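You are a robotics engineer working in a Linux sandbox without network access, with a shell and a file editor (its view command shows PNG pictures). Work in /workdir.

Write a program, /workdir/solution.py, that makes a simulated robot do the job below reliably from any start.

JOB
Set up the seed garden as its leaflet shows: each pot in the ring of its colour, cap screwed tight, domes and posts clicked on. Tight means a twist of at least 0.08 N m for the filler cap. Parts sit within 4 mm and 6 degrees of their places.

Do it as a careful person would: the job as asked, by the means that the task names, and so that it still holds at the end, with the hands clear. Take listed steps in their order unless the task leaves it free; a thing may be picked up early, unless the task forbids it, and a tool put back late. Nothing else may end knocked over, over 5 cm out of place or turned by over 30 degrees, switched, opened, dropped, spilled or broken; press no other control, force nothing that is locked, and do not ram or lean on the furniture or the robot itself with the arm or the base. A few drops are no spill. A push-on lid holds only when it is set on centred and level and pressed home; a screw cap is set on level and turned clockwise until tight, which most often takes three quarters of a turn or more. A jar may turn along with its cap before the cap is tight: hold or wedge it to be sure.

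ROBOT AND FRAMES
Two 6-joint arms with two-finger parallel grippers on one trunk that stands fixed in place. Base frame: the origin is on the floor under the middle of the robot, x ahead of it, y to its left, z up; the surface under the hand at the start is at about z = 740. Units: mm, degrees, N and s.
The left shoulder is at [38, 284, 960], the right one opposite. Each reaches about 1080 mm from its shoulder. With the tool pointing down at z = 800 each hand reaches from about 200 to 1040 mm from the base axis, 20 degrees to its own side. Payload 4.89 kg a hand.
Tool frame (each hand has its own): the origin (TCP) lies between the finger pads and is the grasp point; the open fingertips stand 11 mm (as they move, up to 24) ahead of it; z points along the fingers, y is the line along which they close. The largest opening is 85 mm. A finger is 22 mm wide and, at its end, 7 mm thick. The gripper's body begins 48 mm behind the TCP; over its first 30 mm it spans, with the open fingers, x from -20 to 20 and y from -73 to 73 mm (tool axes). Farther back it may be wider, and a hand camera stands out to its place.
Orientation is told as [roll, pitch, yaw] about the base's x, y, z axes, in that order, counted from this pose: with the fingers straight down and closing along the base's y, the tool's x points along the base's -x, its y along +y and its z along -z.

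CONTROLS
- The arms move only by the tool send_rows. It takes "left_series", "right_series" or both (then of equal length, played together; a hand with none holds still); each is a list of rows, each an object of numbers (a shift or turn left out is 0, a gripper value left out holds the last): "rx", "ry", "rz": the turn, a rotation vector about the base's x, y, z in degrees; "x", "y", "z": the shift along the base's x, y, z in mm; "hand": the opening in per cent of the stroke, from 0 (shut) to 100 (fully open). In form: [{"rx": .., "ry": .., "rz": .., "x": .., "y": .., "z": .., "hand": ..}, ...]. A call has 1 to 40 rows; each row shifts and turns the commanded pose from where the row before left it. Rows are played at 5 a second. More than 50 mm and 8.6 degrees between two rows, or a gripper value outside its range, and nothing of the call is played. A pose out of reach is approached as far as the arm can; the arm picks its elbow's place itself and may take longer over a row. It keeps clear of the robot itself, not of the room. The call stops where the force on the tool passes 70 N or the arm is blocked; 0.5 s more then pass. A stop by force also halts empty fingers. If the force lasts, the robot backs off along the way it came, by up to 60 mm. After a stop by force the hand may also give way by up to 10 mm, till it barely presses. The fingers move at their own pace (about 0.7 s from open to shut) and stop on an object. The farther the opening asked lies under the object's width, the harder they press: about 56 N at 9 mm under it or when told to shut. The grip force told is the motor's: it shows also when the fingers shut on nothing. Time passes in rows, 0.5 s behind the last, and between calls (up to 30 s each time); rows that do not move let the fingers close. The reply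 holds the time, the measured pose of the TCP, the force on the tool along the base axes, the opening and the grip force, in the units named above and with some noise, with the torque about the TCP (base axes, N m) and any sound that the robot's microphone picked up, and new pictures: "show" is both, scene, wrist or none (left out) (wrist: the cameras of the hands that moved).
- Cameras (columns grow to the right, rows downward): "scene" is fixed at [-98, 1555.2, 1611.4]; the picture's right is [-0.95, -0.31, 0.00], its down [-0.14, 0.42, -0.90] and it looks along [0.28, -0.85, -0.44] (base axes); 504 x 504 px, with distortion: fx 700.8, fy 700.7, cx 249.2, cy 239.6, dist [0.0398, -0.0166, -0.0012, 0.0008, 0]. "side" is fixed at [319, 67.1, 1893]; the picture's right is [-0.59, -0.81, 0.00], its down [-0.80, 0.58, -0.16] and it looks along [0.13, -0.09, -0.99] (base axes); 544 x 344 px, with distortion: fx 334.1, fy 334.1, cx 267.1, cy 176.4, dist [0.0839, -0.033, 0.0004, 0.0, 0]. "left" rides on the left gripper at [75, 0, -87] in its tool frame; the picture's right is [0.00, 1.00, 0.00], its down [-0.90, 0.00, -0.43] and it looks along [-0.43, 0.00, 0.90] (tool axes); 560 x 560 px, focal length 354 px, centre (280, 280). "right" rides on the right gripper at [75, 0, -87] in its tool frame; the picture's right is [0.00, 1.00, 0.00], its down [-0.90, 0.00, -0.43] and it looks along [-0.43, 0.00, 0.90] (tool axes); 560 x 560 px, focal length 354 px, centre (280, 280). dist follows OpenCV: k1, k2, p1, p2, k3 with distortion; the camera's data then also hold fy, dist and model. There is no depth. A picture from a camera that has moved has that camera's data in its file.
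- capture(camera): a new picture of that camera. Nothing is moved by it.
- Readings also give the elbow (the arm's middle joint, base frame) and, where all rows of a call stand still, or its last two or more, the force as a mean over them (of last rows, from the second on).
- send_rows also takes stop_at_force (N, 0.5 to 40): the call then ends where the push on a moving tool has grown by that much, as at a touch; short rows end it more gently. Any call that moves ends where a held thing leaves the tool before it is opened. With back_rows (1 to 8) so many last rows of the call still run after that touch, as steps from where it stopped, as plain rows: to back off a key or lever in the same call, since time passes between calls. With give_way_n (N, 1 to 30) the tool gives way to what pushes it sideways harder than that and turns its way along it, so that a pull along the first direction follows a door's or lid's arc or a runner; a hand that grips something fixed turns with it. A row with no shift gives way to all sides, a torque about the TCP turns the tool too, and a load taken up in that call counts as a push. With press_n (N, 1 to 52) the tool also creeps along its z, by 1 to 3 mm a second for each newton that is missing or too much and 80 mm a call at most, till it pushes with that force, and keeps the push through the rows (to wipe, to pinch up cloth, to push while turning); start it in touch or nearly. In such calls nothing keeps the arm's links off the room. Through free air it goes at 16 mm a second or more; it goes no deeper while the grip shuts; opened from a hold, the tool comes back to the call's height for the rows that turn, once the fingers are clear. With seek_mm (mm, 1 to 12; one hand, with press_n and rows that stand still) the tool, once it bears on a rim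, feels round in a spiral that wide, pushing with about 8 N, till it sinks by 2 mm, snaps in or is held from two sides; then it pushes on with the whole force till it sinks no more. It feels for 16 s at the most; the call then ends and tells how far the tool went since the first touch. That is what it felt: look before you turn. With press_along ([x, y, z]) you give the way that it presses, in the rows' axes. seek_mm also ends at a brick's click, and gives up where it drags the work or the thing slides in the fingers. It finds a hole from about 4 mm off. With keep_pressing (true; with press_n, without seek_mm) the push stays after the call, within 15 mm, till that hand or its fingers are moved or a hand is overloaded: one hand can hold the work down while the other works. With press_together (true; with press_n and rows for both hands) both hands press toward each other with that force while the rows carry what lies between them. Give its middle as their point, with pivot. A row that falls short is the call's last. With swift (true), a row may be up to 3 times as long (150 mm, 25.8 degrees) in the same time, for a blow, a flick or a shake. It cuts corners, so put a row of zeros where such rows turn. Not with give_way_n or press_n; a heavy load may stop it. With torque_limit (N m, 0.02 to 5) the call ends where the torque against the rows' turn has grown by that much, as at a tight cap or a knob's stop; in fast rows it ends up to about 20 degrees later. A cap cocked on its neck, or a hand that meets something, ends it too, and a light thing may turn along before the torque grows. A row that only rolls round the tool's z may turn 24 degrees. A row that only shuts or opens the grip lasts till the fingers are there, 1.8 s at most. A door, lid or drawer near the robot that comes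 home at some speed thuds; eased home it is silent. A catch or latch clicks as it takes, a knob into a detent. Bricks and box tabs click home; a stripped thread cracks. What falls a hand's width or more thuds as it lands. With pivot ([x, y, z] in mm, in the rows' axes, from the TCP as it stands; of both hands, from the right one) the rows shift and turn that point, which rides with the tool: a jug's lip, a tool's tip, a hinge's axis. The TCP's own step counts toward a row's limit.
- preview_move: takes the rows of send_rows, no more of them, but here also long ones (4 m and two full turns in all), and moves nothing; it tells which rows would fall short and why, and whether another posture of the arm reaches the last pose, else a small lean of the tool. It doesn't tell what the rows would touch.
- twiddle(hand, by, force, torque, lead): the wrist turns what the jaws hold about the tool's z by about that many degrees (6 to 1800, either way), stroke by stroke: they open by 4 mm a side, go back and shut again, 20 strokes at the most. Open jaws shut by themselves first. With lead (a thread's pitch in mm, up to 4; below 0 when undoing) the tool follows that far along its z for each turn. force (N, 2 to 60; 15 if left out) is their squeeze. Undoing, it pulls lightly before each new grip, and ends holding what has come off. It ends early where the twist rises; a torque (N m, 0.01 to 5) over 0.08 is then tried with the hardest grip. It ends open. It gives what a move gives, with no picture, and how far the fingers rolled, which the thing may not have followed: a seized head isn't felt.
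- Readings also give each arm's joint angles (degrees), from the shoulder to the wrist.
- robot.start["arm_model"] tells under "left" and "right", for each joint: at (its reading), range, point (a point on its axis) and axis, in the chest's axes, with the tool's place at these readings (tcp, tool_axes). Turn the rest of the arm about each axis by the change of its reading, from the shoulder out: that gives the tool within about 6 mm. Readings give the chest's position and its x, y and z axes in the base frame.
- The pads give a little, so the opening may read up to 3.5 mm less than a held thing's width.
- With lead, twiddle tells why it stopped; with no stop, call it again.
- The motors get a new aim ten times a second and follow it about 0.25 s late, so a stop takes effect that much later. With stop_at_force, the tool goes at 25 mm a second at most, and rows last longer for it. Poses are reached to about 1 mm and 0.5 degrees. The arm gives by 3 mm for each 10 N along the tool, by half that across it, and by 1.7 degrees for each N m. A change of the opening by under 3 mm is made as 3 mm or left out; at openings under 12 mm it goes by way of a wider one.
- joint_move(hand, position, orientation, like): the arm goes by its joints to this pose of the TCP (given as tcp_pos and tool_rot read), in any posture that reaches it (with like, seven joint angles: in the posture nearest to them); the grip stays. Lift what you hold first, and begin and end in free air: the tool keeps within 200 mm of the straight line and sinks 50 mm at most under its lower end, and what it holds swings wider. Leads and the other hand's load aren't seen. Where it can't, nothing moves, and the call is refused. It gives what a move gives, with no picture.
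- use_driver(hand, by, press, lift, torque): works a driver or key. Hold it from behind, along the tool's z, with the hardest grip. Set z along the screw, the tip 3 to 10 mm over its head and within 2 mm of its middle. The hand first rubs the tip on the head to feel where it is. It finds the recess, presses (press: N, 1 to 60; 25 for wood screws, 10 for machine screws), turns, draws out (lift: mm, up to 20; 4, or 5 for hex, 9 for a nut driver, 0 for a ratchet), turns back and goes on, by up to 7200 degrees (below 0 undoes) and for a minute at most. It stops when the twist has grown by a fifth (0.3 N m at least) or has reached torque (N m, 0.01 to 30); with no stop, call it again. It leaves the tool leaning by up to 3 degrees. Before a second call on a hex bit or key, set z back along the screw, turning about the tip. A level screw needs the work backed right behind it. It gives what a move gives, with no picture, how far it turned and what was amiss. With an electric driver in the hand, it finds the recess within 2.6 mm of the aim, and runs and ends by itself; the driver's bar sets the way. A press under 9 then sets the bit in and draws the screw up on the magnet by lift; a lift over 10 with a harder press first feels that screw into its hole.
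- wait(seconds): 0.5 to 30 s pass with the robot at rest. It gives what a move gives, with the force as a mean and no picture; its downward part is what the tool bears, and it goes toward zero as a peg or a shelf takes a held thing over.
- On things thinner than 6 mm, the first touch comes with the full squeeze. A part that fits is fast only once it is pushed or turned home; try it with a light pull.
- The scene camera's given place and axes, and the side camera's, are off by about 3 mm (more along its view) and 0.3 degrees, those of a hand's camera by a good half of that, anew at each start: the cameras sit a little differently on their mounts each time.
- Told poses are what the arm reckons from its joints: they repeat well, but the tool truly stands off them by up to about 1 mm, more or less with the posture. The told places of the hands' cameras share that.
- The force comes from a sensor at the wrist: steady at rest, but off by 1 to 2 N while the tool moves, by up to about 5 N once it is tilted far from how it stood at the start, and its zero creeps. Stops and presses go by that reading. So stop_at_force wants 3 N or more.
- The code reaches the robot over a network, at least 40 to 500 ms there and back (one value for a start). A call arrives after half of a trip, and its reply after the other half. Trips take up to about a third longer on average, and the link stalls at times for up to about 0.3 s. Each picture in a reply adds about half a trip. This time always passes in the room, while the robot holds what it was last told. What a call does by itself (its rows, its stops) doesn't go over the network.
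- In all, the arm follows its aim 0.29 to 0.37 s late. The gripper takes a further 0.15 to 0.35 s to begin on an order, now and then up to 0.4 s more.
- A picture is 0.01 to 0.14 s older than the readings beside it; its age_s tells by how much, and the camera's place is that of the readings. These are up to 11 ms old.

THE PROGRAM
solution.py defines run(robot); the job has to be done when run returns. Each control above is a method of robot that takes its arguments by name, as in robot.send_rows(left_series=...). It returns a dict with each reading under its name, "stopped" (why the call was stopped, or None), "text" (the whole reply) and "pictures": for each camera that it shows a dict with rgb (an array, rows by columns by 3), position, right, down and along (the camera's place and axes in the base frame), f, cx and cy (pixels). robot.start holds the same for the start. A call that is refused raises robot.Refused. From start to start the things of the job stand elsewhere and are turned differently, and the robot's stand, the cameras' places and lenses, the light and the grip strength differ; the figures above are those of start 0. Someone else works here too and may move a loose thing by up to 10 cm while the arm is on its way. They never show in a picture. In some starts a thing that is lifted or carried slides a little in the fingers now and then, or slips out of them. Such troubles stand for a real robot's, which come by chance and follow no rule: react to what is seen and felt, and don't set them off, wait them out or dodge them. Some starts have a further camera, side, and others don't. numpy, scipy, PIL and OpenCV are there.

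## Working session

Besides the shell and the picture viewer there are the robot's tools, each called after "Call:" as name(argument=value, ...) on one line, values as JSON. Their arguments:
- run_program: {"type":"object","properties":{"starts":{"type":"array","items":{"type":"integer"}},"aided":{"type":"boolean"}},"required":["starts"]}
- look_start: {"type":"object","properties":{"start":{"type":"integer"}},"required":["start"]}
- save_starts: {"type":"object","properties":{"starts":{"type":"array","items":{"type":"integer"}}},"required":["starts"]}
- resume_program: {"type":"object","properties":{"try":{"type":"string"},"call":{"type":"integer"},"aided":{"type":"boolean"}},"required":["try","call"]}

Start 0 reads:
time_s: 0.0
left_tcp_pos: [674.4, 185.2, 1034.0]
left_tool_rot: [0.0, 0.0, 0.0]
left_force: [0.0, 0.0, 0.0]
left_wrist_torque: [0.0, 0.0, 0.0]
left_grip_width: 85.3
left_grasp_force: 0.0
left_joint angles: [9.2, 22.1, 0.0, 79.4, 101.5, 90.0, 9.2]
left_elbow: [216.0, 388.0, 1353.9]
right_tcp_pos: [641.6, -370.4, 1002.2]
right_tool_rot: [0.1, 0.1, 0.1]
right_force: [0.0, 0.0, 0.0]
right_wrist_torque: [0.0, 0.0, 0.0]
right_grip_width: 85.3
right_grasp_force: 0.1
right_joint angles: [-8.5, 13.4, 0.0, 95.9, 109.1, 89.9, -8.6]
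right_elbow: [158.0, -427.8, 1373.1]
chest position: [-0.1, 0.0, 960.1]
chest axes: [[1.0, 0.0, 0.0], [0.0, 1.0, 0.0], [0.0, 0.0, 1.0]]
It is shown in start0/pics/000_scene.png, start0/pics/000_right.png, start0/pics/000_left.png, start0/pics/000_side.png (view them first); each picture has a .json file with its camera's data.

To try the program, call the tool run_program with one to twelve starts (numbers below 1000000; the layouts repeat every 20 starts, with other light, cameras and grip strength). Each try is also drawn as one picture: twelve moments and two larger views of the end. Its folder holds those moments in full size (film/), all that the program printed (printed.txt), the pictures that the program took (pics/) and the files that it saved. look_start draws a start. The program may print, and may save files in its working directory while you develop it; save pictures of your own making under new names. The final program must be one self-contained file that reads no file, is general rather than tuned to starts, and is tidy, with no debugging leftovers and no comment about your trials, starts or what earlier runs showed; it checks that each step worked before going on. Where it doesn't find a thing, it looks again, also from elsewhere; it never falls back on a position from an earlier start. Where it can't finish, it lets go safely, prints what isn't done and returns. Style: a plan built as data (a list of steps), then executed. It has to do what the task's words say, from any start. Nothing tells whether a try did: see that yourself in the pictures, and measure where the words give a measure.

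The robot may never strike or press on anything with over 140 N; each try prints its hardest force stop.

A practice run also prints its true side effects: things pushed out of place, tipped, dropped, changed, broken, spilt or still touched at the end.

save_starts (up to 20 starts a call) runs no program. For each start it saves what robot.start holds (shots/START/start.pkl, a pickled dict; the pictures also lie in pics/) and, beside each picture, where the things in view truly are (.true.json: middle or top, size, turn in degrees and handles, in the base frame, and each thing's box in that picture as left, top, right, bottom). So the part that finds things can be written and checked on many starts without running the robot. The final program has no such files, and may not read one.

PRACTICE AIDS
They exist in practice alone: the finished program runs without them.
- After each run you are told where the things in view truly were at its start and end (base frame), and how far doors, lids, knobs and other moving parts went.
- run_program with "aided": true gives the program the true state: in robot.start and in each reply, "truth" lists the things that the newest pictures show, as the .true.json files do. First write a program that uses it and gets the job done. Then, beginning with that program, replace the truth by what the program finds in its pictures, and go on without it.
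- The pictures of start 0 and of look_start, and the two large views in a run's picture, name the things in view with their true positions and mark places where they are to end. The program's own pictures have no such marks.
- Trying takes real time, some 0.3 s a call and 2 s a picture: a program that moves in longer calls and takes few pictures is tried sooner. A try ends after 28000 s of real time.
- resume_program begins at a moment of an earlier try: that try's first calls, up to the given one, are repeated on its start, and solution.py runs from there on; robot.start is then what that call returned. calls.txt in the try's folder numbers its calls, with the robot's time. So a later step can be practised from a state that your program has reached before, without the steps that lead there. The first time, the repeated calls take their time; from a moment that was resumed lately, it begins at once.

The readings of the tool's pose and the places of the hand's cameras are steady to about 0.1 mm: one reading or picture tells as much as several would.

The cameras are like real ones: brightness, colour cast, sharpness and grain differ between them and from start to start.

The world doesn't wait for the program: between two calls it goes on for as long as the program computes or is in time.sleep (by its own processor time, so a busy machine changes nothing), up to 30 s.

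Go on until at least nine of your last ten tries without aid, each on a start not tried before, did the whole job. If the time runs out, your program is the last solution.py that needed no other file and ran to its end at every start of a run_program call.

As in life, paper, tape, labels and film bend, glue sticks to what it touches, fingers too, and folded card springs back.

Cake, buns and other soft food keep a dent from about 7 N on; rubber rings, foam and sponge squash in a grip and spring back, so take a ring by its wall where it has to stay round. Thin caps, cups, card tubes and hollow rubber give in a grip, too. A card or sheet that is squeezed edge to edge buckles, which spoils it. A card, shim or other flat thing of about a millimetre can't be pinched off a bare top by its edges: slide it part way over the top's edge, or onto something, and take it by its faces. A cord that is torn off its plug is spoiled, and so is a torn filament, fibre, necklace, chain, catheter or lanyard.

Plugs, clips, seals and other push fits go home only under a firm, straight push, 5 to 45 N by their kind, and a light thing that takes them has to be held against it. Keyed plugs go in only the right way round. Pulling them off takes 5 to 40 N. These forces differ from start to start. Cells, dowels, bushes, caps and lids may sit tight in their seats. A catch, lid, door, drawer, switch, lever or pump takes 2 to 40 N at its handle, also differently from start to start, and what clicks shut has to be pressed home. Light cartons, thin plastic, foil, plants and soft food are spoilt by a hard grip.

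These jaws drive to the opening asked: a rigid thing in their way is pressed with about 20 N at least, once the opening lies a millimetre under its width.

```bash
cd /workdir; ls -laR . | head -60; cat start0/pics/*.json | head -150; nproc; python3 -c "import numpy, scipy, cv2, PIL; print(numpy.__version__, scipy.__version__, cv2.__version__, PIL.__version__)"
```

```text
.:
total 16
drwxr-xr-x  4 agent agent 4096 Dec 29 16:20 .
drwxr-xr-x 22 root  root  4096 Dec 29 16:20 ..
drwxr-xr-x  2 agent agent 4096 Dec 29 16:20 pics
drwxr-xr-x  3 agent agent 4096 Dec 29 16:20 start0

./pics:
total 8
drwxr-xr-x 2 agent agent 4096 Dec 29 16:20 .
drwxr-xr-x 4 agent agent 4096 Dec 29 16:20 ..

./start0:
total 12
drwxr-xr-x 3 agent agent 4096 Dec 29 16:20 .
drwxr-xr-x 4 agent agent 4096 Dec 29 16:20 ..
drwxr-xr-x 2 agent agent 4096 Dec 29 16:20 pics

./start0/pics:
total 1552
drwxr-xr-x 2 agent agent   4096 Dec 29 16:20 .
drwxr-xr-x 3 agent agent   4096 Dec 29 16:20 ..
-rw-r--r-- 1 agent agent    194 Jan  1  1970 000_left.json
-rw-r--r-- 1 agent agent 444980 Jan  1  1970 000_left.png
-rw-r--r-- 1 agent agent    189 Jan  1  1970 000_right.json
-rw-r--r-- 1 agent agent 433172 Jan  1  1970 000_right.png
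-rw-r--r-- 1 agent agent    275 Jan  1  1970 000_scene.json
-rw-r--r-- 1 agent agent 392480 Jan  1  1970 000_scene.png
-rw-r--r-- 1 agent agent    269 Jan  1  1970 000_side.json
-rw-r--r-- 1 agent agent 287398 Jan  1  1970 000_side.png
{"position": [598.1, 186.0, 1121.5], "right": [0.0016, 1.0, -0.001], "down": [0.9027, -0.0011, 0.4302], "along": [0.4302, -0.0015, -0.9027], "f": 353.6, "cx": 280.0, "cy": 280.0, "age_s": 0.108}{"position": [567.3, -370.9, 1088.9], "right": [0.0, 1.0, 0.0018], "down": [0.9034, -0.0008, 0.429], "along": [0.429, 0.0016, -0.9034], "f": 353.6, "cx": 280.0, "cy": 280.0, "age_s": 0.119}{"position": [-98.0, 1555.2, 1611.4], "right": [-0.9509, -0.3096, 0.0], "down": [-0.1367, 0.42, -0.8971], "along": [0.2777, -0.8531, -0.4417], "f": 700.8, "cx": 249.2, "cy": 239.6, "fy": 700.7, "dist": [0.0398, -0.0166, -0.0012, 0.0008, 0], "model": "radial", "age_s": 0.101}{"position": [319.0, 67.1, 1893.0], "right": [-0.5888, -0.8083, 0.0], "down": [-0.7984, 0.5816, -0.1559], "along": [0.126, -0.0918, -0.9878], "f": 334.1, "cx": 267.1, "cy": 176.4, "fy": 334.1, "dist": [0.0839, -0.033, 0.0004, 0.0, 0], "model": "radial", "age_s": 0.111}2
2.3.5 1.16.1 4.12.0 12.3.0
```

View /workdir/start0/pics/000_scene.png

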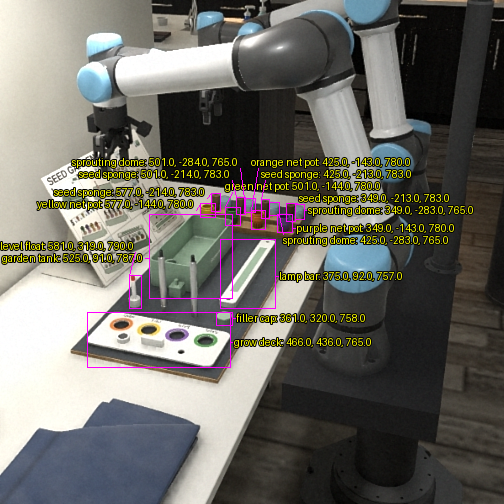

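View /workdir/start0/pics/000_right.png

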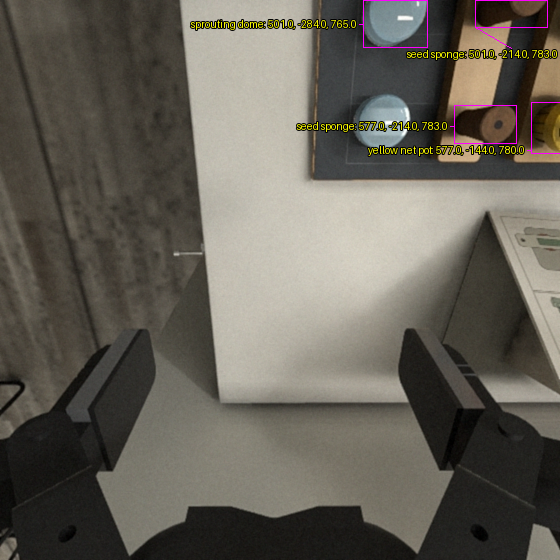

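View /workdir/start0/pics/000_left.png

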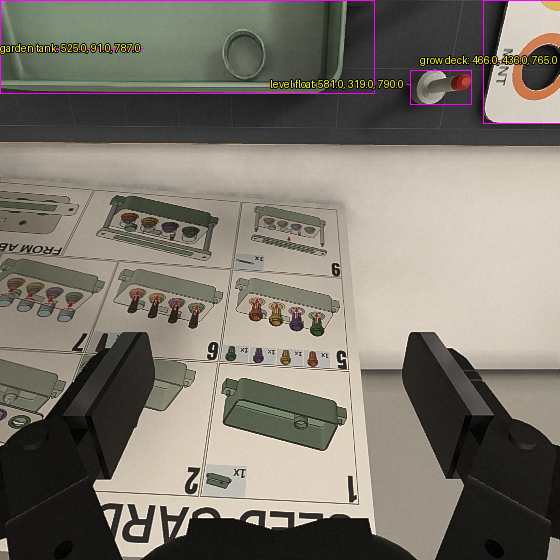

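View /workdir/start0/pics/000_side.png

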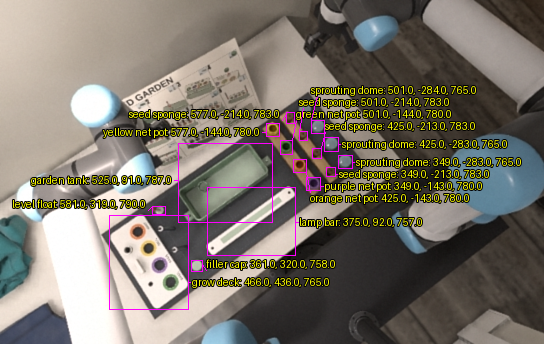

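Call:
save_starts(starts=[0,1,2,3,4,5,6,7,8,9,10,11,12,13,14,15,16,17,18,19])

```text
shots/0: start.pkl, pics/000_scene.true.json, pics/000_right.true.json, pics/000_left.true.json, pics/000_side.true.json
shots/1: start.pkl, pics/000_scene.true.json, pics/000_right.true.json, pics/000_left.true.json, pics/000_side.true.json
shots/2: start.pkl, pics/000_scene.true.json, pics/000_right.true.json, pics/000_left.true.json, pics/000_side.true.json
shots/3: start.pkl, pics/000_scene.true.json, pics/000_right.true.json, pics/000_left.true.json, pics/000_side.true.json
shots/4: start.pkl, pics/000_scene.true.json, pics/000_right.true.json, pics/000_left.true.json, pics/000_side.true.json
shots/5: start.pkl, pics/000_scene.true.json, pics/000_right.true.json, pics/000_left.true.json, pics/000_side.true.json
shots/6: start.pkl, pics/000_scene.true.json, pics/000_right.true.json, pics/000_left.true.json, pics/000_side.true.json
shots/7: start.pkl, pics/000_scene.true.json, pics/000_right.true.json, pics/000_left.true.json, pics/000_side.true.json
shots/8: start.pkl, pics/000_scene.true.json, pics/000_right.true.json, pics/000_left.true.json, pics/000_side.true.json
shots/9: start.pkl, pics/000_scene.true.json, pics/000_right.true.json, pics/000_left.true.json, pics/000_side.true.json
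shots/10: start.pkl, pics/000_scene.true.json, pics/000_right.true.json, pics/000_left.true.json, pics/000_side.true.json
shots/11: start.pkl, pics/000_scene.true.json, pics/000_right.true.json, pics/000_left.true.json, pics/000_side.true.json
shots/12: start.pkl, pics/000_scene.true.json, pics/000_right.true.json, pics/000_left.true.json, pics/000_side.true.json
shots/13: start.pkl, pics/000_scene.true.json, pics/000_right.true.json, pics/000_left.true.json, pics/000_side.true.json
shots/14: start.pkl, pics/000_scene.true.json, pics/000_right.true.json, pics/000_left.true.json, pics/000_side.true.json
shots/15: start.pkl, pics/000_scene.true.json, pics/000_right.true.json, pics/000_left.true.json, pics/000_side.true.json
shots/16: start.pkl, pics/000_scene.true.json, pics/000_right.true.json, pics/000_left.true.json, pics/000_side.true.json
shots/17: start.pkl, pics/000_scene.true.json, pics/000_right.true.json, pics/000_left.true.json, pics/000_side.true.json
shots/18: start.pkl, pics/000_scene.true.json, pics/000_right.true.json, pics/000_left.true.json, pics/000_side.true.json
shots/19: start.pkl, pics/000_scene.true.json, pics/000_right.true.json, pics/000_left.true.json, pics/000_side.true.json
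```

```bash
cd /workdir; ls shots/0 shots/0/pics; python3 -c "
import pickle
s=pickle.load(open('shots/0/start.pkl','rb'))
for k,v in s.items():
    if k=='pictures':
        for c,p in v.items(): print(c,{a:(b.shape if a=='rgb' else b) for a,b in p.items()})
    else: print(k,repr(v)[:3000])
"; cat shots/0/pics/000_scene.true.json; echo; cat shots/0/pics/000_side.true.json | head -c 1500
```

```text
shots/0:
pics
start.pkl

shots/0/pics:
000_left.json
000_left.png
000_left.true.json
000_right.json
000_right.png
000_right.true.json
000_scene.json
000_scene.png
000_scene.true.json
000_side.json
000_side.png
000_side.true.json
stopped None
text 'time_s: 0.0\nleft_tcp_pos: [674.4, 185.2, 1034.0]\nleft_tool_rot: [0.0, 0.0, 0.0]\nleft_force: [0.0, 0.0, 0.0]\nleft_wrist_torque: [0.0, 0.0, 0.0]\nleft_grip_width: 85.3\nleft_grasp_force: 0.0\nleft_joint angles: [9.2, 22.1, 0.0, 79.4, 101.5, 90.0, 9.2]\nleft_elbow: [216.0, 388.0, 1353.9]\nright_tcp_pos: [641.6, -370.4, 1002.2]\nright_tool_rot: [0.1, 0.1, 0.1]\nright_force: [0.0, 0.0, 0.0]\nright_wrist_torque: [0.0, 0.0, 0.0]\nright_grip_width: 85.3\nright_grasp_force: 0.1\nright_joint angles: [-8.5, 13.4, 0.0, 95.9, 109.1, 89.9, -8.6]\nright_elbow: [158.0, -427.8, 1373.1]\nchest position: [-0.1, 0.0, 960.1]\nchest axes: [[1.0, 0.0, 0.0], [0.0, 1.0, 0.0], [0.0, 0.0, 1.0]]'
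time_s 0.0
left_tcp_pos [674.4, 185.2, 1034.0]
left_tool_rot [0.0, 0.0, 0.0]
left_force [0.0, 0.0, 0.0]
left_wrist_torque [0.0, 0.0, 0.0]
left_grip_width 85.3
left_grasp_force 0.0
left_joint angles [9.2, 22.1, 0.0, 79.4, 101.5, 90.0, 9.2]
left_elbow [216.0, 388.0, 1353.9]
right_tcp_pos [641.6, -370.4, 1002.2]
right_tool_rot [0.1, 0.1, 0.1]
right_force [0.0, 0.0, 0.0]
right_wrist_torque [0.0, 0.0, 0.0]
right_grip_width 85.3
right_grasp_force 0.1
right_joint angles [-8.5, 13.4, 0.0, 95.9, 109.1, 89.9, -8.6]
right_elbow [158.0, -427.8, 1373.1]
chest position [-0.1, 0.0, 960.1]
chest axes [[1.0, 0.0, 0.0], [0.0, 1.0, 0.0], [0.0, 0.0, 1.0]]
scene {'position': array([ -98. , 1555.2, 1611.4]), 'right': array([-0.9509, -0.3096,  0.    ]), 'down': array([-0.1367,  0.42  , -0.8971]), 'along': array([ 0.2777, -0.8531, -0.4417]), 'f': 700.8, 'cx': 249.2, 'cy': 239.6, 'fy': 700.7, 'dist': array([ 0.0398, -0.0166, -0.0012,  0.0008,  0.    ]), 'model': 'radial', 'age_s': 0.101, 'rgb': (504, 504, 3)}
right {'position': array([ 567.3, -370.9, 1088.9]), 'right': array([0.    , 1.    , 0.0018]), 'down': array([ 9.034e-01, -8.000e-04,  4.290e-01]), 'along': array([ 0.429 ,  0.0016, -0.9034]), 'f': 353.6, 'cx': 280.0, 'cy': 280.0, 'age_s': 0.119, 'rgb': (560, 560, 3)}
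left {'position': array([ 598.1,  186. , 1121.5]), 'right': array([ 0.0016,  1.    , -0.001 ]), 'down': array([ 0.9027, -0.0011,  0.4302]), 'along': array([ 0.4302, -0.0015, -0.9027]), 'f': 353.6, 'cx': 280.0, 'cy': 280.0, 'age_s': 0.108, 'rgb': (560, 560, 3)}
side {'position': array([ 319. ,   67.1, 1893. ]), 'right': array([-0.5888, -0.8083,  0.    ]), 'down': array([-0.7984,  0.5816, -0.1559]), 'along': array([ 0.126 , -0.0918, -0.9878]), 'f': 334.1, 'cx': 267.1, 'cy': 176.4, 'fy': 334.1, 'dist': array([ 0.0839, -0.033 ,  0.0004,  0.    ,  0.    ]), 'model': 'radial', 'age_s': 0.111, 'rgb': (344, 544, 3)}
arm_model {'left': {'at': [9.16, 22.06, 0.0, 79.43, 101.52, 89.99, 9.16], 'range': [[-170.0, 170.0], [-95.0, 112.0], [0.0, 0.0], [2.0, 164.0], [-66.0, 273.0], [-170.0, 170.0], [-175.0, 175.0]], 'point': [[60.0, 420.0, 0.0], [38.0, 283.8, 0.0], [38.0, 283.8, 0.0], [216.5, 387.7, 393.9], [595.7, 326.5, 315.7], [575.5, 201.2, 315.7], [674.3, 185.2, 215.8]], 'axis': [[0.0, 0.0, -1.0], [0.1592, 0.9873, 0.0], [0.0, 0.0, 0.0], [0.1592, 0.9873, 0.0], [-0.1592, -0.9873, 0.0], [0.9873, -0.1592, 0.0004], [-0.0004, 0.0002, 1.0]], 'slides': [False, False, False, False, False, False, False], 'tcp': [674.3, 185.2, 73.7], 'tool_axes': [[-1.0, 0.0, -0.0004], [0.0, 1.0, -0.0002], [0.0004, -0.0002, -1.0]]}, 'right': {'at': [-8.45, 13.37, 0.0, 95.86, 109.14, 89.89, -8.56], 'range': [[-170.0, 170.0], [-95.0, 112.0], [0.0, 0.0], [2.0, 164.0], [-66.0, 273.0], [-170.0, 170.0], [-175.0, 175.0]], 'point': [[60.0, -420.0, 0.0], [80.3, -283.5, 0.0], [80.3, -283.5, 0.0], [158.2, -427.5, 413.5], [524.3, -481.9, 284.4], [543.0, -356.3, 284.4], [641.8, -370.8, 184.2]], 'axis': [[0.0, 0.0, 1.0], [0.147, 0.9891, 0.0], [0.0, 0.0, 0.0], [0.147, 0.9891, 0.0], [-0.147, -0.9891, 0.0], [-0.9891, 0.147, 0.0017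], [-0.0014, 0.0022, -1.0]], 'slides': [False, False, False, False, False, False, False], 'tcp': [641.6, -370.5, 42.2], 'tool_axes': [[-1.0, -0.0019, 0.0014], [-0.0019, 1.0, 0.0022], [-0.0014, 0.0022, -1.0]]}}
{"time_s": 0.0, "things": [{"name": "garden tank", "centre": [525.0, 91.0, 787.0], "size": [342.0, 120.0, 75.0], "yaw": -90.0, "tilt": 0, "foot_top_z": [750.0, 825.0], "box": [149, 214, 232, 298]}, {"name": "level float", "centre": [581.0, 319.0, 790.0], "size": [26.0, 26.0, 80.0], "yaw": -90.0, "tilt": 0, "foot_top_z": [750.0, 830.0], "box": [129, 275, 141, 308]}, {"name": "grow deck", "centre": [466.0, 436.0, 765.0], "size": [286.0, 126.0, 31.0], "yaw": 0.0, "tilt": 0, "foot_top_z": [750.0, 781.0], "box": [87, 312, 230, 367]}, {"name": "green net pot", "centre": [501.0, -144.0, 780.0], "size": [42.0, 42.0, 60.0], "yaw": -90.0, "tilt": 0, "foot_top_z": [750.0, 810.0], "box": [225, 207, 240, 225]}, {"name": "seed sponge", "centre": [349.0, -213.0, 783.0], "size": [25.0, 25.0, 66.0], "yaw": -90.0, "tilt": 0, "foot_top_z": [750.0, 816.0], "box": [286, 203, 295, 221]}, {"name": "purple net pot", "centre": [349.0, -143.0, 780.0], "size": [42.0, 42.0, 60.0], "yaw": -90.0, "tilt": 0, "foot_top_z": [750.0, 810.0], "box": [277, 214, 292, 232]}, {"name": "seed sponge", "centre": [425.0, -213.0, 783.0], "size": [25.0, 25.0, 66.0], "yaw": -90.0, "tilt": 0, "foot_top_z": [750.0, 816.0], "box": [261, 199, 269, 218]}, {"name": "yellow net pot", "centre": [577.0, -144.0, 780.0], "size": [42.0, 42.0, 60.0], "yaw": -90.0, "tilt": 0, "foot_top_z": [750.0, 810.0], "box": [200, 203, 215, 217]}, {"name": "seed sponge", "centre": [501.0, -214.0, 783.0], "size": [25.0, 25.0, 66.0], "yaw": -90.0, "tilt": 0, "foot_top_z": [750.0, 816.0], "box": [236, 197, 245, 214]}, {"name": "orange net pot",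 "centre": [425.0, -143.0, 780.0], "size": [42.0, 42.0, 60.0], "yaw": -90.0, "tilt": 0, "foot_top_z": [750.0, 810.0], "box": [251, 210, 265, 229]}, {"name": "seed sponge", "centre": [577.0, -214.0, 783.0], "size": [25.0, 25.0, 66.0], "yaw": -90.0, "tilt": 0, "foot_top_z": [750.0, 816.0], "box": [211, 193, 220, 211]}, {"name": "lamp bar", "centre": [375.0, 92.0, 757.0], "size": [342.0, 40.0, 14.0], "yaw": -90.0, "tilt": 0, "foot_top_z": [750.0, 764.0], "box": [220, 239, 275, 308]}, {"name": "filler cap", "centre": [361.0, 320.0, 758.0], "size": [34.0, 34.0, 16.0], "yaw": -90.0, "tilt": 0, "foot_top_z": [750.0, 766.0], "box": [216, 312, 232, 325]}, {"name": "sprouting dome", "centre": [349.0, -283.0, 765.0], "size": [41.0, 41.0, 31.0], "yaw": -90.0, "tilt": 0, "foot_top_z": [750.0, 781.0], "box": [295, 204, 304, 219]}, {"name": "sprouting dome", "centre": [425.0, -283.0, 765.0], "size": [41.0, 41.0, 31.0], "yaw": -90.0, "tilt": 0, "foot_top_z": [750.0, 781.0], "box": [269, 202, 279, 215]}, {"name": "sprouting dome", "centre": [501.0, -284.0, 765.0], "size": [41.0, 41.0, 31.0], "yaw": -90.0, "tilt": 0, "foot_top_z": [750.0, 781.0], "box": [244, 198, 255, 212]}]}
{"time_s": 0.0, "things": [{"name": "garden tank", "centre": [525.0, 91.0, 787.0], "size": [342.0, 120.0, 75.0], "yaw": -90.0, "tilt": 0, "foot_top_z": [750.0, 825.0], "box": [178, 143, 272, 222]}, {"name": "level float", "centre": [581.0, 319.0, 790.0], "size": [26.0, 26.0, 80.0], "yaw": -90.0, "tilt": 0, "foot_top_z": [750.0, 830.0], "box": [152, 206, 165, 214]}, {"name": "grow deck", "centre": [466.0, 436.0, 765.0], "size": [286.0, 126.0, 31.0], "yaw": 0.0, "tilt": 0, "foot_top_z": [750.0, 781.0], "box": [109, 215, 188, 309]}, {"name": "green net pot", "centre": [501.0, -144.0, 780.0], "size": [42.0, 42.0, 60.0],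 "yaw": -90.0, "tilt": 0, "foot_top_z": [750.0, 810.0], "box": [280, 140, 292, 154]}, {"name": "seed sponge", "centre": [349.0, -213.0, 783.0], "size": [25.0, 25.0, 66.0], "yaw": -90.0, "tilt": 0, "foot_top_z": [750.0, 816.0], "box": [326, 167, 335, 176]}, {"name": "purple net pot", "centre": [349.0, -143.0, 780.0], "size": [42.0, 42.0, 60.0], "yaw": -90.0, "tilt": 0, "foot_top_z": [750.0, 810.0], "box": [306, 177, 320, 190]}, {"name": "seed sponge", "centre": [425.0, -213.0, 783.0], "size": [25.0, 25.0, 66.0], "yaw": -90.0, "tilt": 0, "foot_top_z": [750.0, 816.0], "box": [312, 148, 321, 158]}, {"name": "yellow net pot", "centre": [577.0, -144.0, 780.0], "size": [42.0, 42.0, 60.0], "yaw": -90.0, "tilt": 0, "foot_top_z": [750.0, 810.0], "box": [266, 123, 279, 136]}, {"name": "seed sponge", "centre": [501.0, -214.0, 783.0], "size": [25.0, 25.0, 66.0], "yaw": -90.0, "
```

```bash
cd /workdir; cat > tools_list.py <<'E'
import json,glob,pickle
for s in range(20):
    th={}
    for f in sorted(glob.glob(f'shots/{s}/pics/*.true.json')):
        for t in json.load(open(f))['things']:
            th[(t['name'],tuple(t['centre']))]=t
    st=pickle.load(open(f'shots/{s}/start.pkl','rb'))
    print('==',s,st['left_tcp_pos'],st['left_tool_rot'],st['right_tcp_pos'],st['right_tool_rot'],st['chest position'],list(st['pictures']), st['pictures']['scene']['position'])
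    for k in sorted(th):
        t=th[k]; print('   ',t['name'],t['centre'],t['size'],t['yaw'],{a:b for a,b in t.items() if a not in('name','centre','size','yaw','tilt','foot_top_z','box')} or '')
E
python3 tools_list.py | head -120; python3 tools_list.py | grep -E "==|tank|deck"
```

```text
== 0 [674.4, 185.2, 1034.0] [0.0, 0.0, 0.0] [641.6, -370.4, 1002.2] [0.1, 0.1, 0.1] [-0.1, 0.0, 960.1] ['scene', 'right', 'left', 'side'] [ -98.  1555.2 1611.4]
    filler cap [361.0, 320.0, 758.0] [34.0, 34.0, 16.0] -90.0 
    garden tank [525.0, 91.0, 787.0] [342.0, 120.0, 75.0] -90.0 
    green net pot [501.0, -144.0, 780.0] [42.0, 42.0, 60.0] -90.0 
    grow deck [466.0, 436.0, 765.0] [286.0, 126.0, 31.0] 0.0 
    lamp bar [375.0, 92.0, 757.0] [342.0, 40.0, 14.0] -90.0 
    level float [581.0, 319.0, 790.0] [26.0, 26.0, 80.0] -90.0 
    orange net pot [425.0, -143.0, 780.0] [42.0, 42.0, 60.0] -90.0 
    purple net pot [349.0, -143.0, 780.0] [42.0, 42.0, 60.0] -90.0 
    seed sponge [349.0, -213.0, 783.0] [25.0, 25.0, 66.0] -90.0 
    seed sponge [425.0, -213.0, 783.0] [25.0, 25.0, 66.0] -90.0 
    seed sponge [501.0, -214.0, 783.0] [25.0, 25.0, 66.0] -90.0 
    seed sponge [577.0, -214.0, 783.0] [25.0, 25.0, 66.0] -90.0 
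    sprouting dome [349.0, -283.0, 765.0] [41.0, 41.0, 31.0] -90.0 
    sprouting dome [425.0, -283.0, 765.0] [41.0, 41.0, 31.0] -90.0 
    sprouting dome [501.0, -284.0, 765.0] [41.0, 41.0, 31.0] -90.0 
    yellow net pot [577.0, -144.0, 780.0] [42.0, 42.0, 60.0] -90.0 
== 1 [540.5, 147.1, 1043.0] [0.0, 0.0, 0.1] [639.4, -331.4, 1076.1] [0.0, 0.0, 0.0] [0.0, 0.1, 960.0] ['scene', 'right', 'left', 'side'] [  37.  -795.3 1155.4]
    filler cap [326.0, 285.0, 758.0] [34.0, 34.0, 16.0] -92.0 
    garden tank [485.0, 52.0, 787.0] [342.0, 120.0, 75.0] -92.0 
    green net pot [456.0, -182.0, 780.0] [42.0, 42.0, 60.0] -92.0 
    grow deck [435.0, 399.0, 765.0] [286.0, 126.0, 31.0] -2.0 
    lamp bar [335.0, 57.0, 757.0] [342.0, 40.0, 14.0] -92.0 
    level float [546.0, 279.0, 790.0] [26.0, 26.0, 80.0] -92.0 
    orange net pot [380.0, -180.0, 780.0] [42.0, 42.0, 60.0] -92.0 
    purple net pot [304.0, -177.0, 780.0] [42.0, 42.0, 60.0] -92.0 
    seed sponge [302.0, -247.0, 783.0] [25.0, 25.0, 66.0] -92.0 
    seed sponge [378.0, -250.0, 783.0] [25.0, 25.0, 66.0] -92.0 
    seed sponge [454.0, -252.0, 783.0] [25.0, 25.0, 66.0] -92.0 
    seed sponge [530.0, -254.0, 783.0] [25.0, 25.0, 66.0] -92.0 
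    sprouting dome [300.0, -317.0, 765.0] [41.0, 41.0, 31.0] -92.0 
    sprouting dome [376.0, -319.0, 765.0] [41.0, 41.0, 31.0] -92.0 
    sprouting dome [452.0, -322.0, 765.0] [41.0, 41.0, 31.0] -92.0 
    yellow net pot [532.0, -184.0, 780.0] [42.0, 42.0, 60.0] -92.0 
== 2 [544.0, 134.4, 1074.3] [0.0, 0.1, 0.0] [630.3, -438.9, 1089.7] [0.0, 0.0, 0.0] [-0.1, -0.1, 960.0] ['scene', 'right', 'left', 'side'] [ 207.1  900.5 1317.2]
    filler cap [323.0, 258.0, 758.0] [34.0, 34.0, 16.0] -91.0 
    garden tank [486.0, 29.0, 787.0] [342.0, 120.0, 75.0] -91.0 
    green net pot [462.0, -206.0, 780.0] [42.0, 42.0, 60.0] -91.0 
    grow deck [429.0, 374.0, 765.0] [286.0, 126.0, 31.0] -1.0 
    lamp bar [336.0, 30.0, 757.0] [342.0, 40.0, 14.0] -91.0 
    level float [543.0, 256.0, 790.0] [26.0, 26.0, 80.0] -91.0 
    orange net pot [386.0, -205.0, 780.0] [42.0, 42.0, 60.0] -91.0 
    purple net pot [310.0, -205.0, 780.0] [42.0, 42.0, 60.0] -91.0 
    seed sponge [310.0, -275.0, 783.0] [25.0, 25.0, 66.0] -91.0 
    seed sponge [386.0, -275.0, 783.0] [25.0, 25.0, 66.0] -91.0 
    seed sponge [462.0, -276.0, 783.0] [25.0, 25.0, 66.0] -91.0 
    seed sponge [538.0, -277.0, 783.0] [25.0, 25.0, 66.0] -91.0 
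    sprouting dome [309.0, -345.0, 765.0] [41.0, 41.0, 31.0] -91.0 
    sprouting dome [385.0, -345.0, 765.0] [41.0, 41.0, 31.0] -91.0 
    sprouting dome [461.0, -346.0, 765.0] [41.0, 41.0, 31.0] -91.0 
    yellow net pot [538.0, -207.0, 780.0] [42.0, 42.0, 60.0] -91.0 
== 3 [576.8, 204.0, 1088.4] [0.0, 0.0, 0.0] [522.8, -202.2, 1083.7] [0.0, 0.0, 0.1] [0.0, 0.2, 959.8] ['scene', 'right', 'left', 'side'] [  109.4 -1032.6  1369.7]
    filler cap [345.0, 364.0, 758.0] [34.0, 34.0, 16.0] -87.0 
    garden tank [520.0, 144.0, 787.0] [342.0, 120.0, 75.0] -87.0 
    green net pot [508.0, -92.0, 780.0] [42.0, 42.0, 60.0] -87.0 
    grow deck [444.0, 486.0, 765.0] [286.0, 126.0, 31.0] 3.0 
    lamp bar [370.0, 137.0, 757.0] [342.0, 40.0, 14.0] -87.0 
    level float [564.0, 374.0, 790.0] [26.0, 26.0, 80.0] -87.0 
    orange net pot [432.0, -95.0, 780.0] [42.0, 42.0, 60.0] -87.0 
    purple net pot [356.0, -99.0, 780.0] [42.0, 42.0, 60.0] -87.0 
    seed sponge [359.0, -168.0, 783.0] [25.0, 25.0, 66.0] -87.0 
    seed sponge [435.0, -165.0, 783.0] [25.0, 25.0, 66.0] -87.0 
    seed sponge [511.0, -162.0, 783.0] [25.0, 25.0, 66.0] -87.0 
    seed sponge [587.0, -158.0, 783.0] [25.0, 25.0, 66.0] -87.0 
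    sprouting dome [363.0, -238.0, 765.0] [41.0, 41.0, 31.0] -87.0 
    sprouting dome [438.0, -235.0, 765.0] [41.0, 41.0, 31.0] -87.0 
    sprouting dome [514.0, -232.0, 765.0] [41.0, 41.0, 31.0] -87.0 
    yellow net pot [584.0, -88.0, 780.0] [42.0, 42.0, 60.0] -87.0 
== 4 [554.2, 82.2, 1095.4] [0.0, 0.0, 0.0] [587.5, -437.3, 1088.6] [0.0, 0.0, 0.0] [-0.0, -0.1, 959.9] ['scene', 'right', 'left', 'side'] [ 211.7  919.7 1174.9]
    filler cap [347.0, 270.0, 758.0] [34.0, 34.0, 16.0] -89.0 
    garden tank [514.0, 44.0, 787.0] [342.0, 120.0, 75.0] -89.0 
    green net pot [495.0, -191.0, 780.0] [42.0, 42.0, 60.0] -89.0 
    grow deck [450.0, 388.0, 765.0] [286.0, 126.0, 31.0] 1.0 
    lamp bar [364.0, 42.0, 757.0] [342.0, 40.0, 14.0] -89.0 
    level float [567.0, 273.0, 790.0] [26.0, 26.0, 80.0] -89.0 
    orange net pot [419.0, -192.0, 780.0] [42.0, 42.0, 60.0] -89.0 
    purple net pot [343.0, -193.0, 780.0] [42.0, 42.0, 60.0] -89.0 
    seed sponge [344.0, -263.0, 783.0] [25.0, 25.0, 66.0] -89.0 
    seed sponge [420.0, -262.0, 783.0] [25.0, 25.0, 66.0] -89.0 
    seed sponge [496.0, -261.0, 783.0] [25.0, 25.0, 66.0] -89.0 
    seed sponge [572.0, -260.0, 783.0] [25.0, 25.0, 66.0] -89.0 
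    sprouting dome [344.0, -333.0, 765.0] [41.0, 41.0, 31.0] -89.0 
    sprouting dome [420.0, -332.0, 765.0] [41.0, 41.0, 31.0] -89.0 
    sprouting dome [496.0, -331.0, 765.0] [41.0, 41.0, 31.0] -89.0 
    yellow net pot [571.0, -190.0, 780.0] [42.0, 42.0, 60.0] -89.0 
== 5 [611.1, 250.6, 1012.0] [0.0, 0.0, 0.0] [569.8, -254.7, 1028.2] [0.0, 0.1, 0.1] [-0.1, 0.1, 960.2] ['scene', 'right', 'left', 'side'] [ 131.5  919.9 1273.3]
    filler cap [341.0, 314.0, 758.0] [34.0, 34.0, 16.0] -92.0 
    garden tank [499.0, 81.0, 787.0] [342.0, 120.0, 75.0] -92.0 
    green net pot [471.0, -153.0, 780.0] [42.0, 42.0, 60.0] -92.0 
    grow deck [450.0, 428.0, 765.0] [286.0, 126.0, 31.0] -2.0 
    lamp bar [350.0, 86.0, 757.0] [342.0, 40.0, 14.0] -92.0 
    level float [561.0, 308.0, 790.0] [26.0, 26.0, 80.0] -92.0 
    orange net pot [395.0, -151.0, 780.0] [42.0, 42.0, 60.0] -92.0 
    purple net pot [319.0, -148.0, 780.0] [42.0, 42.0, 60.0] -92.0 
    seed sponge [317.0, -218.0, 783.0] [25.0, 25.0, 66.0] -92.0 
    seed sponge [393.0, -221.0, 783.0] [25.0, 25.0, 66.0] -92.0 
    seed sponge [469.0, -223.0, 783.0] [25.0, 25.0, 66.0] -92.0 
    seed sponge [544.0, -225.0, 783.0] [25.0, 25.0, 66.0] -92.0 
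    sprouting dome [315.0, -288.0, 765.0] [41.0, 41.0, 31.0] -92.0 
    sprouting dome [391.0, -291.0, 765.0] [41.0, 41.0, 31.0] -92.0 
    sprouting dome [466.0, -293.0, 765.0] [41.0, 41.0, 31.0] -92.0 
    yellow net pot [547.0, -155.0, 780.0] [42.0, 42.0, 60.0] -92.0 
== 6 [533.7, 171.2, 1048.6] [0.0, 0.0, 0.0] [543.0, -313.8, 1044.5] [-0.1, 0.0, 0.0] [-0.0, -0.0, 960.1] ['scene', 'right', 'left', 'side'] [  93.3 -771.8 1222.7]
    filler cap [306.0, 279.0, 758.0] [34.0, 34.0, 16.0] -88.0 
    garden tank [481.0, 58.0, 787.0] [342.0, 120.0, 75.0] -88.0 
    green net pot [468.0, -178.0, 780.0] [42.0, 42.0, 60.0] -88.0 
    grow deck [406.0, 400.0, 765.0] [286.0, 126.0, 31.0] 2.0 
    lamp bar [331.0, 52.0, 757.0] [342.0, 40.0, 14.0] -88.0 
    level float [526.0, 288.0, 790.0] [26.0, 26.0, 80.0] -88.0 
    orange net pot [392.0, -181.0, 780.0] [42.0, 42.0, 60.0] -88.0 
    purple net pot [317.0, -184.0, 780.0] [42.0, 42.0, 60.0] -88.0 
    seed sponge [319.0, -254.0, 783.0] [25.0, 25.0, 66.0] -88.0 
    seed sponge [395.0, -251.0, 783.0] [25.0, 25.0, 66.0] -88.0 
    seed sponge [471.0, -248.0, 783.0] [25.0, 25.0, 66.0] -88.0 
    seed sponge [547.0, -245.0, 783.0] [25.0, 25.0, 66.0] -88.0 
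    sprouting dome [322.0, -324.0, 765.0] [41.0, 41.0, 31.0] -88.0 
    sprouting dome [398.0, -321.0, 765.0] [41.0, 41.0, 31.0] -88.0 
    sprouting dome [474.0, -318.0, 765.0] [41.0, 41.0, 31.0] -88.0 
    yellow net pot [544.0, -175.0, 780.0] [42.0, 42.0, 60.0] -88.0 
== 7 [549.6, 109.0, 1107.9] [0.0, 0.0, 0.1] [615.6, -379.5, 1051.0] [-0.1, 0.0, 0.1] [-0.0, 0.1, 960.1] ['scene', 'right', 'left', 'side'] [  95.7  931.  1131.2]
== 0 [674.4, 185.2, 1034.0] [0.0, 0.0, 0.0] [641.6, -370.4, 1002.2] [0.1, 0.1, 0.1] [-0.1, 0.0, 960.1] ['scene', 'right', 'left', 'side'] [ -98.  1555.2 1611.4]
    garden tank [525.0, 91.0, 787.0] [342.0, 120.0, 75.0] -90.0 
    grow deck [466.0, 436.0, 765.0] [286.0, 126.0, 31.0] 0.0 
== 1 [540.5, 147.1, 1043.0] [0.0, 0.0, 0.1] [639.4, -331.4, 1076.1] [0.0, 0.0, 0.0] [0.0, 0.1, 960.0] ['scene', 'right', 'left', 'side'] [  37.  -795.3 1155.4]
    garden tank [485.0, 52.0, 787.0] [342.0, 120.0, 75.0] -92.0 
    grow deck [435.0, 399.0, 765.0] [286.0, 126.0, 31.0] -2.0 
== 2 [544.0, 134.4, 1074.3] [0.0, 0.1, 0.0] [630.3, -438.9, 1089.7] [0.0, 0.0, 0.0] [-0.1, -0.1, 960.0] ['scene', 'right', 'left', 'side'] [ 207.1  900.5 1317.2]
    garden tank [486.0, 29.0, 787.0] [342.0, 120.0, 75.0] -91.0 
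    grow deck [429.0, 374.0, 765.0] [286.0, 126.0, 31.0] -1.0 
== 3 [576.8, 204.0, 1088.4] [0.0, 0.0, 0.0] [522.8, -202.2, 1083.7] [0.0, 0.0, 0.1] [0.0, 0.2, 959.8] ['scene', 'right', 'left', 'side'] [  109.4 -1032.6  1369.7]
    garden tank [520.0, 144.0, 787.0] [342.0, 120.0, 75.0] -87.0 
    grow deck [444.0, 486.0, 765.0] [286.0, 126.0, 31.0] 3.0 
== 4 [554.2, 82.2, 1095.4] [0.0, 0.0, 0.0] [587.5, -437.3, 1088.6] [0.0, 0.0, 0.0] [-0.0, -0.1, 959.9] ['scene', 'right', 'left', 'side'] [ 211.7  919.7 1174.9]
    garden tank [514.0, 44.0, 787.0] [342.0, 120.0, 75.0] -89.0 
    grow deck [450.0, 388.0, 765.0] [286.0, 126.0, 31.0] 1.0 
== 5 [611.1, 250.6, 1012.0] [0.0, 0.0, 0.0] [569.8, -254.7, 1028.2] [0.0, 0.1, 0.1] [-0.1, 0.1, 960.2] ['scene', 'right', 'left', 'side'] [ 131.5  919.9 1273.3]
    garden tank [499.0, 81.0, 787.0] [342.0, 120.0, 75.0] -92.0 
    grow deck [450.0, 428.0, 765.0] [286.0, 126.0, 31.0] -2.0 
== 6 [533.7, 171.2, 1048.6] [0.0, 0.0, 0.0] [543.0, -313.8, 1044.5] [-0.1, 0.0, 0.0] [-0.0, -0.0, 960.1] ['scene', 'right', 'left', 'side'] [  93.3 -771.8 1222.7]
    garden tank [481.0, 58.0, 787.0] [342.0, 120.0, 75.0] -88.0 
    grow deck [406.0, 400.0, 765.0] [286.0, 126.0, 31.0] 2.0 
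== 7 [549.6, 109.0, 1107.9] [0.0, 0.0, 0.1] [615.6, -379.5, 1051.0] [-0.1, 0.0, 0.1] [-0.0, 0.1, 960.1] ['scene', 'right', 'left', 'side'] [  95.7  931.  1131.2]
    garden tank [507.0, 47.0, 787.0] [342.0, 120.0, 75.0] -90.0 
    grow deck [447.0, 392.0, 765.0] [286.0, 126.0, 31.0] 0.0 
== 8 [686.5, 220.5, 1003.3] [-0.1, 0.0, 0.0] [618.2, -302.1, 1016.3] [0.0, 0.0, 0.0] [0.0, 0.0, 959.9] ['scene', 'right', 'left', 'side'] [ 112.3 -740.7 1312.1]
    garden tank [502.0, 54.0, 787.0] [342.0, 120.0, 75.0] -93.0 
    grow deck [458.0, 401.0, 765.0] [286.0, 126.0, 31.0] -3.0 
== 9 [526.0, 192.8, 1006.5] [0.0, 0.0, 0.0] [677.5, -314.9, 1003.8] [0.0, 0.0, 0.1] [-0.0, 0.0, 959.9] ['scene', 'right', 'left', 'side'] [  19.8  973.8 1208.9]
    garden tank [534.0, 143.0, 787.0] [342.0, 120.0, 75.0] -91.0 
    grow deck [478.0, 489.0, 765.0] [286.0, 126.0, 31.0] -1.0 
== 10 [540.9, 147.2, 1026.2] [0.0, 0.0, 0.1] [619.8, -347.0, 1088.2] [0.0, 0.0, 0.0] [0.1, -0.0, 959.9] ['scene', 'right', 'left', 'side'] [   0.  1251.  1392.2]
    garden tank [490.0, 93.0, 787.0] [342.0, 120.0, 75.0] -89.0 
    grow deck [422.0, 436.0, 765.0] [286.0, 126.0, 31.0] 1.0 
== 11 [561.3, 206.3, 1029.9] [0.0, 0.0, 0.0] [513.5, -225.0, 1092.1] [0.0, 0.0, 0.0] [-0.0, -0.0, 960.1] ['scene', 'right', 'left', 'side'] [  60.5 -749.1 1199.6]
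    garden tank [504.0, 79.0, 787.0] [342.0, 120.0, 75.0] -90.0 
    grow deck [444.0, 424.0, 765.0] [286.0, 126.0, 31.0] 0.0 
== 12 [587.0, 223.4, 1079.0] [-0.4, -0.3, -0.2] [533.3, -293.5, 1043.8] [0.0, -0.1, 0.1] [-0.3, -0.2, 959.9] ['scene', 'right', 'left', 'side'] [ 467.   963.3 1149. ]
    garden tank [726.0, 69.0, 787.0] [342.0, 120.0, 75.0] -92.0 
    grow deck [676.0, 415.0, 765.0] [286.0, 126.0, 31.0] -2.0 
== 13 [558.2, 52.1, 1095.8] [-0.1, -0.1, 0.0] [491.2, -442.0, 1017.8] [0.0, 0.0, 0.0] [-0.0, -0.1, 959.9] ['scene', 'right', 'left', 'side'] [ -20.6  735.7 1257.1]
    garden tank [516.0, 2.0, 787.0] [342.0, 120.0, 75.0] -89.0 
    grow deck [452.0, 347.0, 765.0] [286.0, 126.0, 31.0] 1.0 
== 14 [600.5, 113.9, 1041.5] [0.0, 0.0, 0.0] [510.2, -369.2, 1048.4] [0.0, 0.0, 0.0] [0.2, -0.1, 959.8] ['scene', 'right', 'left', 'side'] [ -39.7 -693.8 1306.6]
    garden tank [533.0, 29.0, 787.0] [342.0, 120.0, 75.0] -89.0 
    grow deck [469.0, 373.0, 765.0] [286.0, 126.0, 31.0] 1.0 
== 15 [633.1, 194.6, 1011.2] [0.0, 0.0, 0.0] [528.3, -314.0, 1079.3] [0.0, 0.0, 0.0] [0.0, -0.1, 960.0] ['scene', 'right', 'left', 'side'] [  79.9 -784.4 1241.3]
    garden tank [511.0, 42.0, 787.0] [342.0, 120.0, 75.0] -86.0 
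    grow deck [426.0, 382.0, 765.0] [286.0, 126.0, 31.0] 4.0 
== 16 [546.0, 127.1, 1006.5] [0.0, 0.0, 0.1] [565.5, -389.6, 1082.2] [-0.1, -0.1, 0.1] [-0.1, -0.1, 960.1] ['scene', 'right', 'left', 'side'] [  33.9 -780.7 1323.3]
    garden tank [471.0, 50.0, 787.0] [342.0, 120.0, 75.0] -91.0 
    grow deck [419.0, 396.0, 765.0] [286.0, 126.0, 31.0] -1.0 
== 17 [603.5, 43.7, 1013.3] [0.0, 0.0, 0.1] [557.9, -478.9, 1046.8] [0.0, 0.0, 0.1] [-0.1, -0.1, 960.0] ['scene', 'right', 'left', 'side'] [  26.3  819.5 1277.2]
    garden tank [488.0, 20.0, 787.0] [342.0, 120.0, 75.0] -92.0 
    grow deck [438.0, 366.0, 765.0] [286.0, 126.0, 31.0] -2.0 
== 18 [617.0, 212.5, 1004.1] [0.1, 0.0, 0.0] [527.2, -190.3, 1097.6] [0.0, 0.0, 0.0] [-0.2, -0.1, 960.1] ['scene', 'right', 'left', 'side'] [ 149.7 -729.5 1163. ]
    garden tank [526.0, 137.0, 787.0] [342.0, 120.0, 75.0] -90.0 
    grow deck [464.0, 482.0, 765.0] [286.0, 126.0, 31.0] 0.0 
== 19 [667.2, 281.2, 1025.1] [0.0, 0.0, 0.1] [508.5, -235.5, 1098.3] [0.0, 0.0, 0.0] [0.1, -0.2, 960.0] ['scene', 'right', 'left', 'side'] [  42.6 -708.7 1144.8]
    garden tank [480.0, 127.0, 787.0] [342.0, 120.0, 75.0] -91.0 
    grow deck [428.0, 473.0, 765.0] [286.0, 126.0, 31.0] -1.0 
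```

```bash
cd /workdir; mkdir -p v; python3 -c "
import pickle,numpy as np,cv2
ims=[]
for s in range(20):
    st=pickle.load(open(f'shots/{s}/start.pkl','rb'))
    im=st['pictures']['scene']['rgb'][:,:,::-1].copy()
    im=cv2.resize(im,(400,400)); cv2.putText(im,str(s),(5,25),0,0.8,(0,0,255),2)
    ims.append(im)
cv2.imwrite('v/scenes.png',np.vstack([np.hstack(ims[i*5:i*5+5]) for i in range(4)]))
st=pickle.load(open('shots/0/start.pkl','rb'))
im=st['pictures']['left']['rgb'][::-1,::-1,::-1]
cv2.imwrite('v/a.png',cv2.resize(im,None,fx=2.5,fy=2.5,interpolation=cv2.INTER_CUBIC))
"
```

```text
(no output)
```

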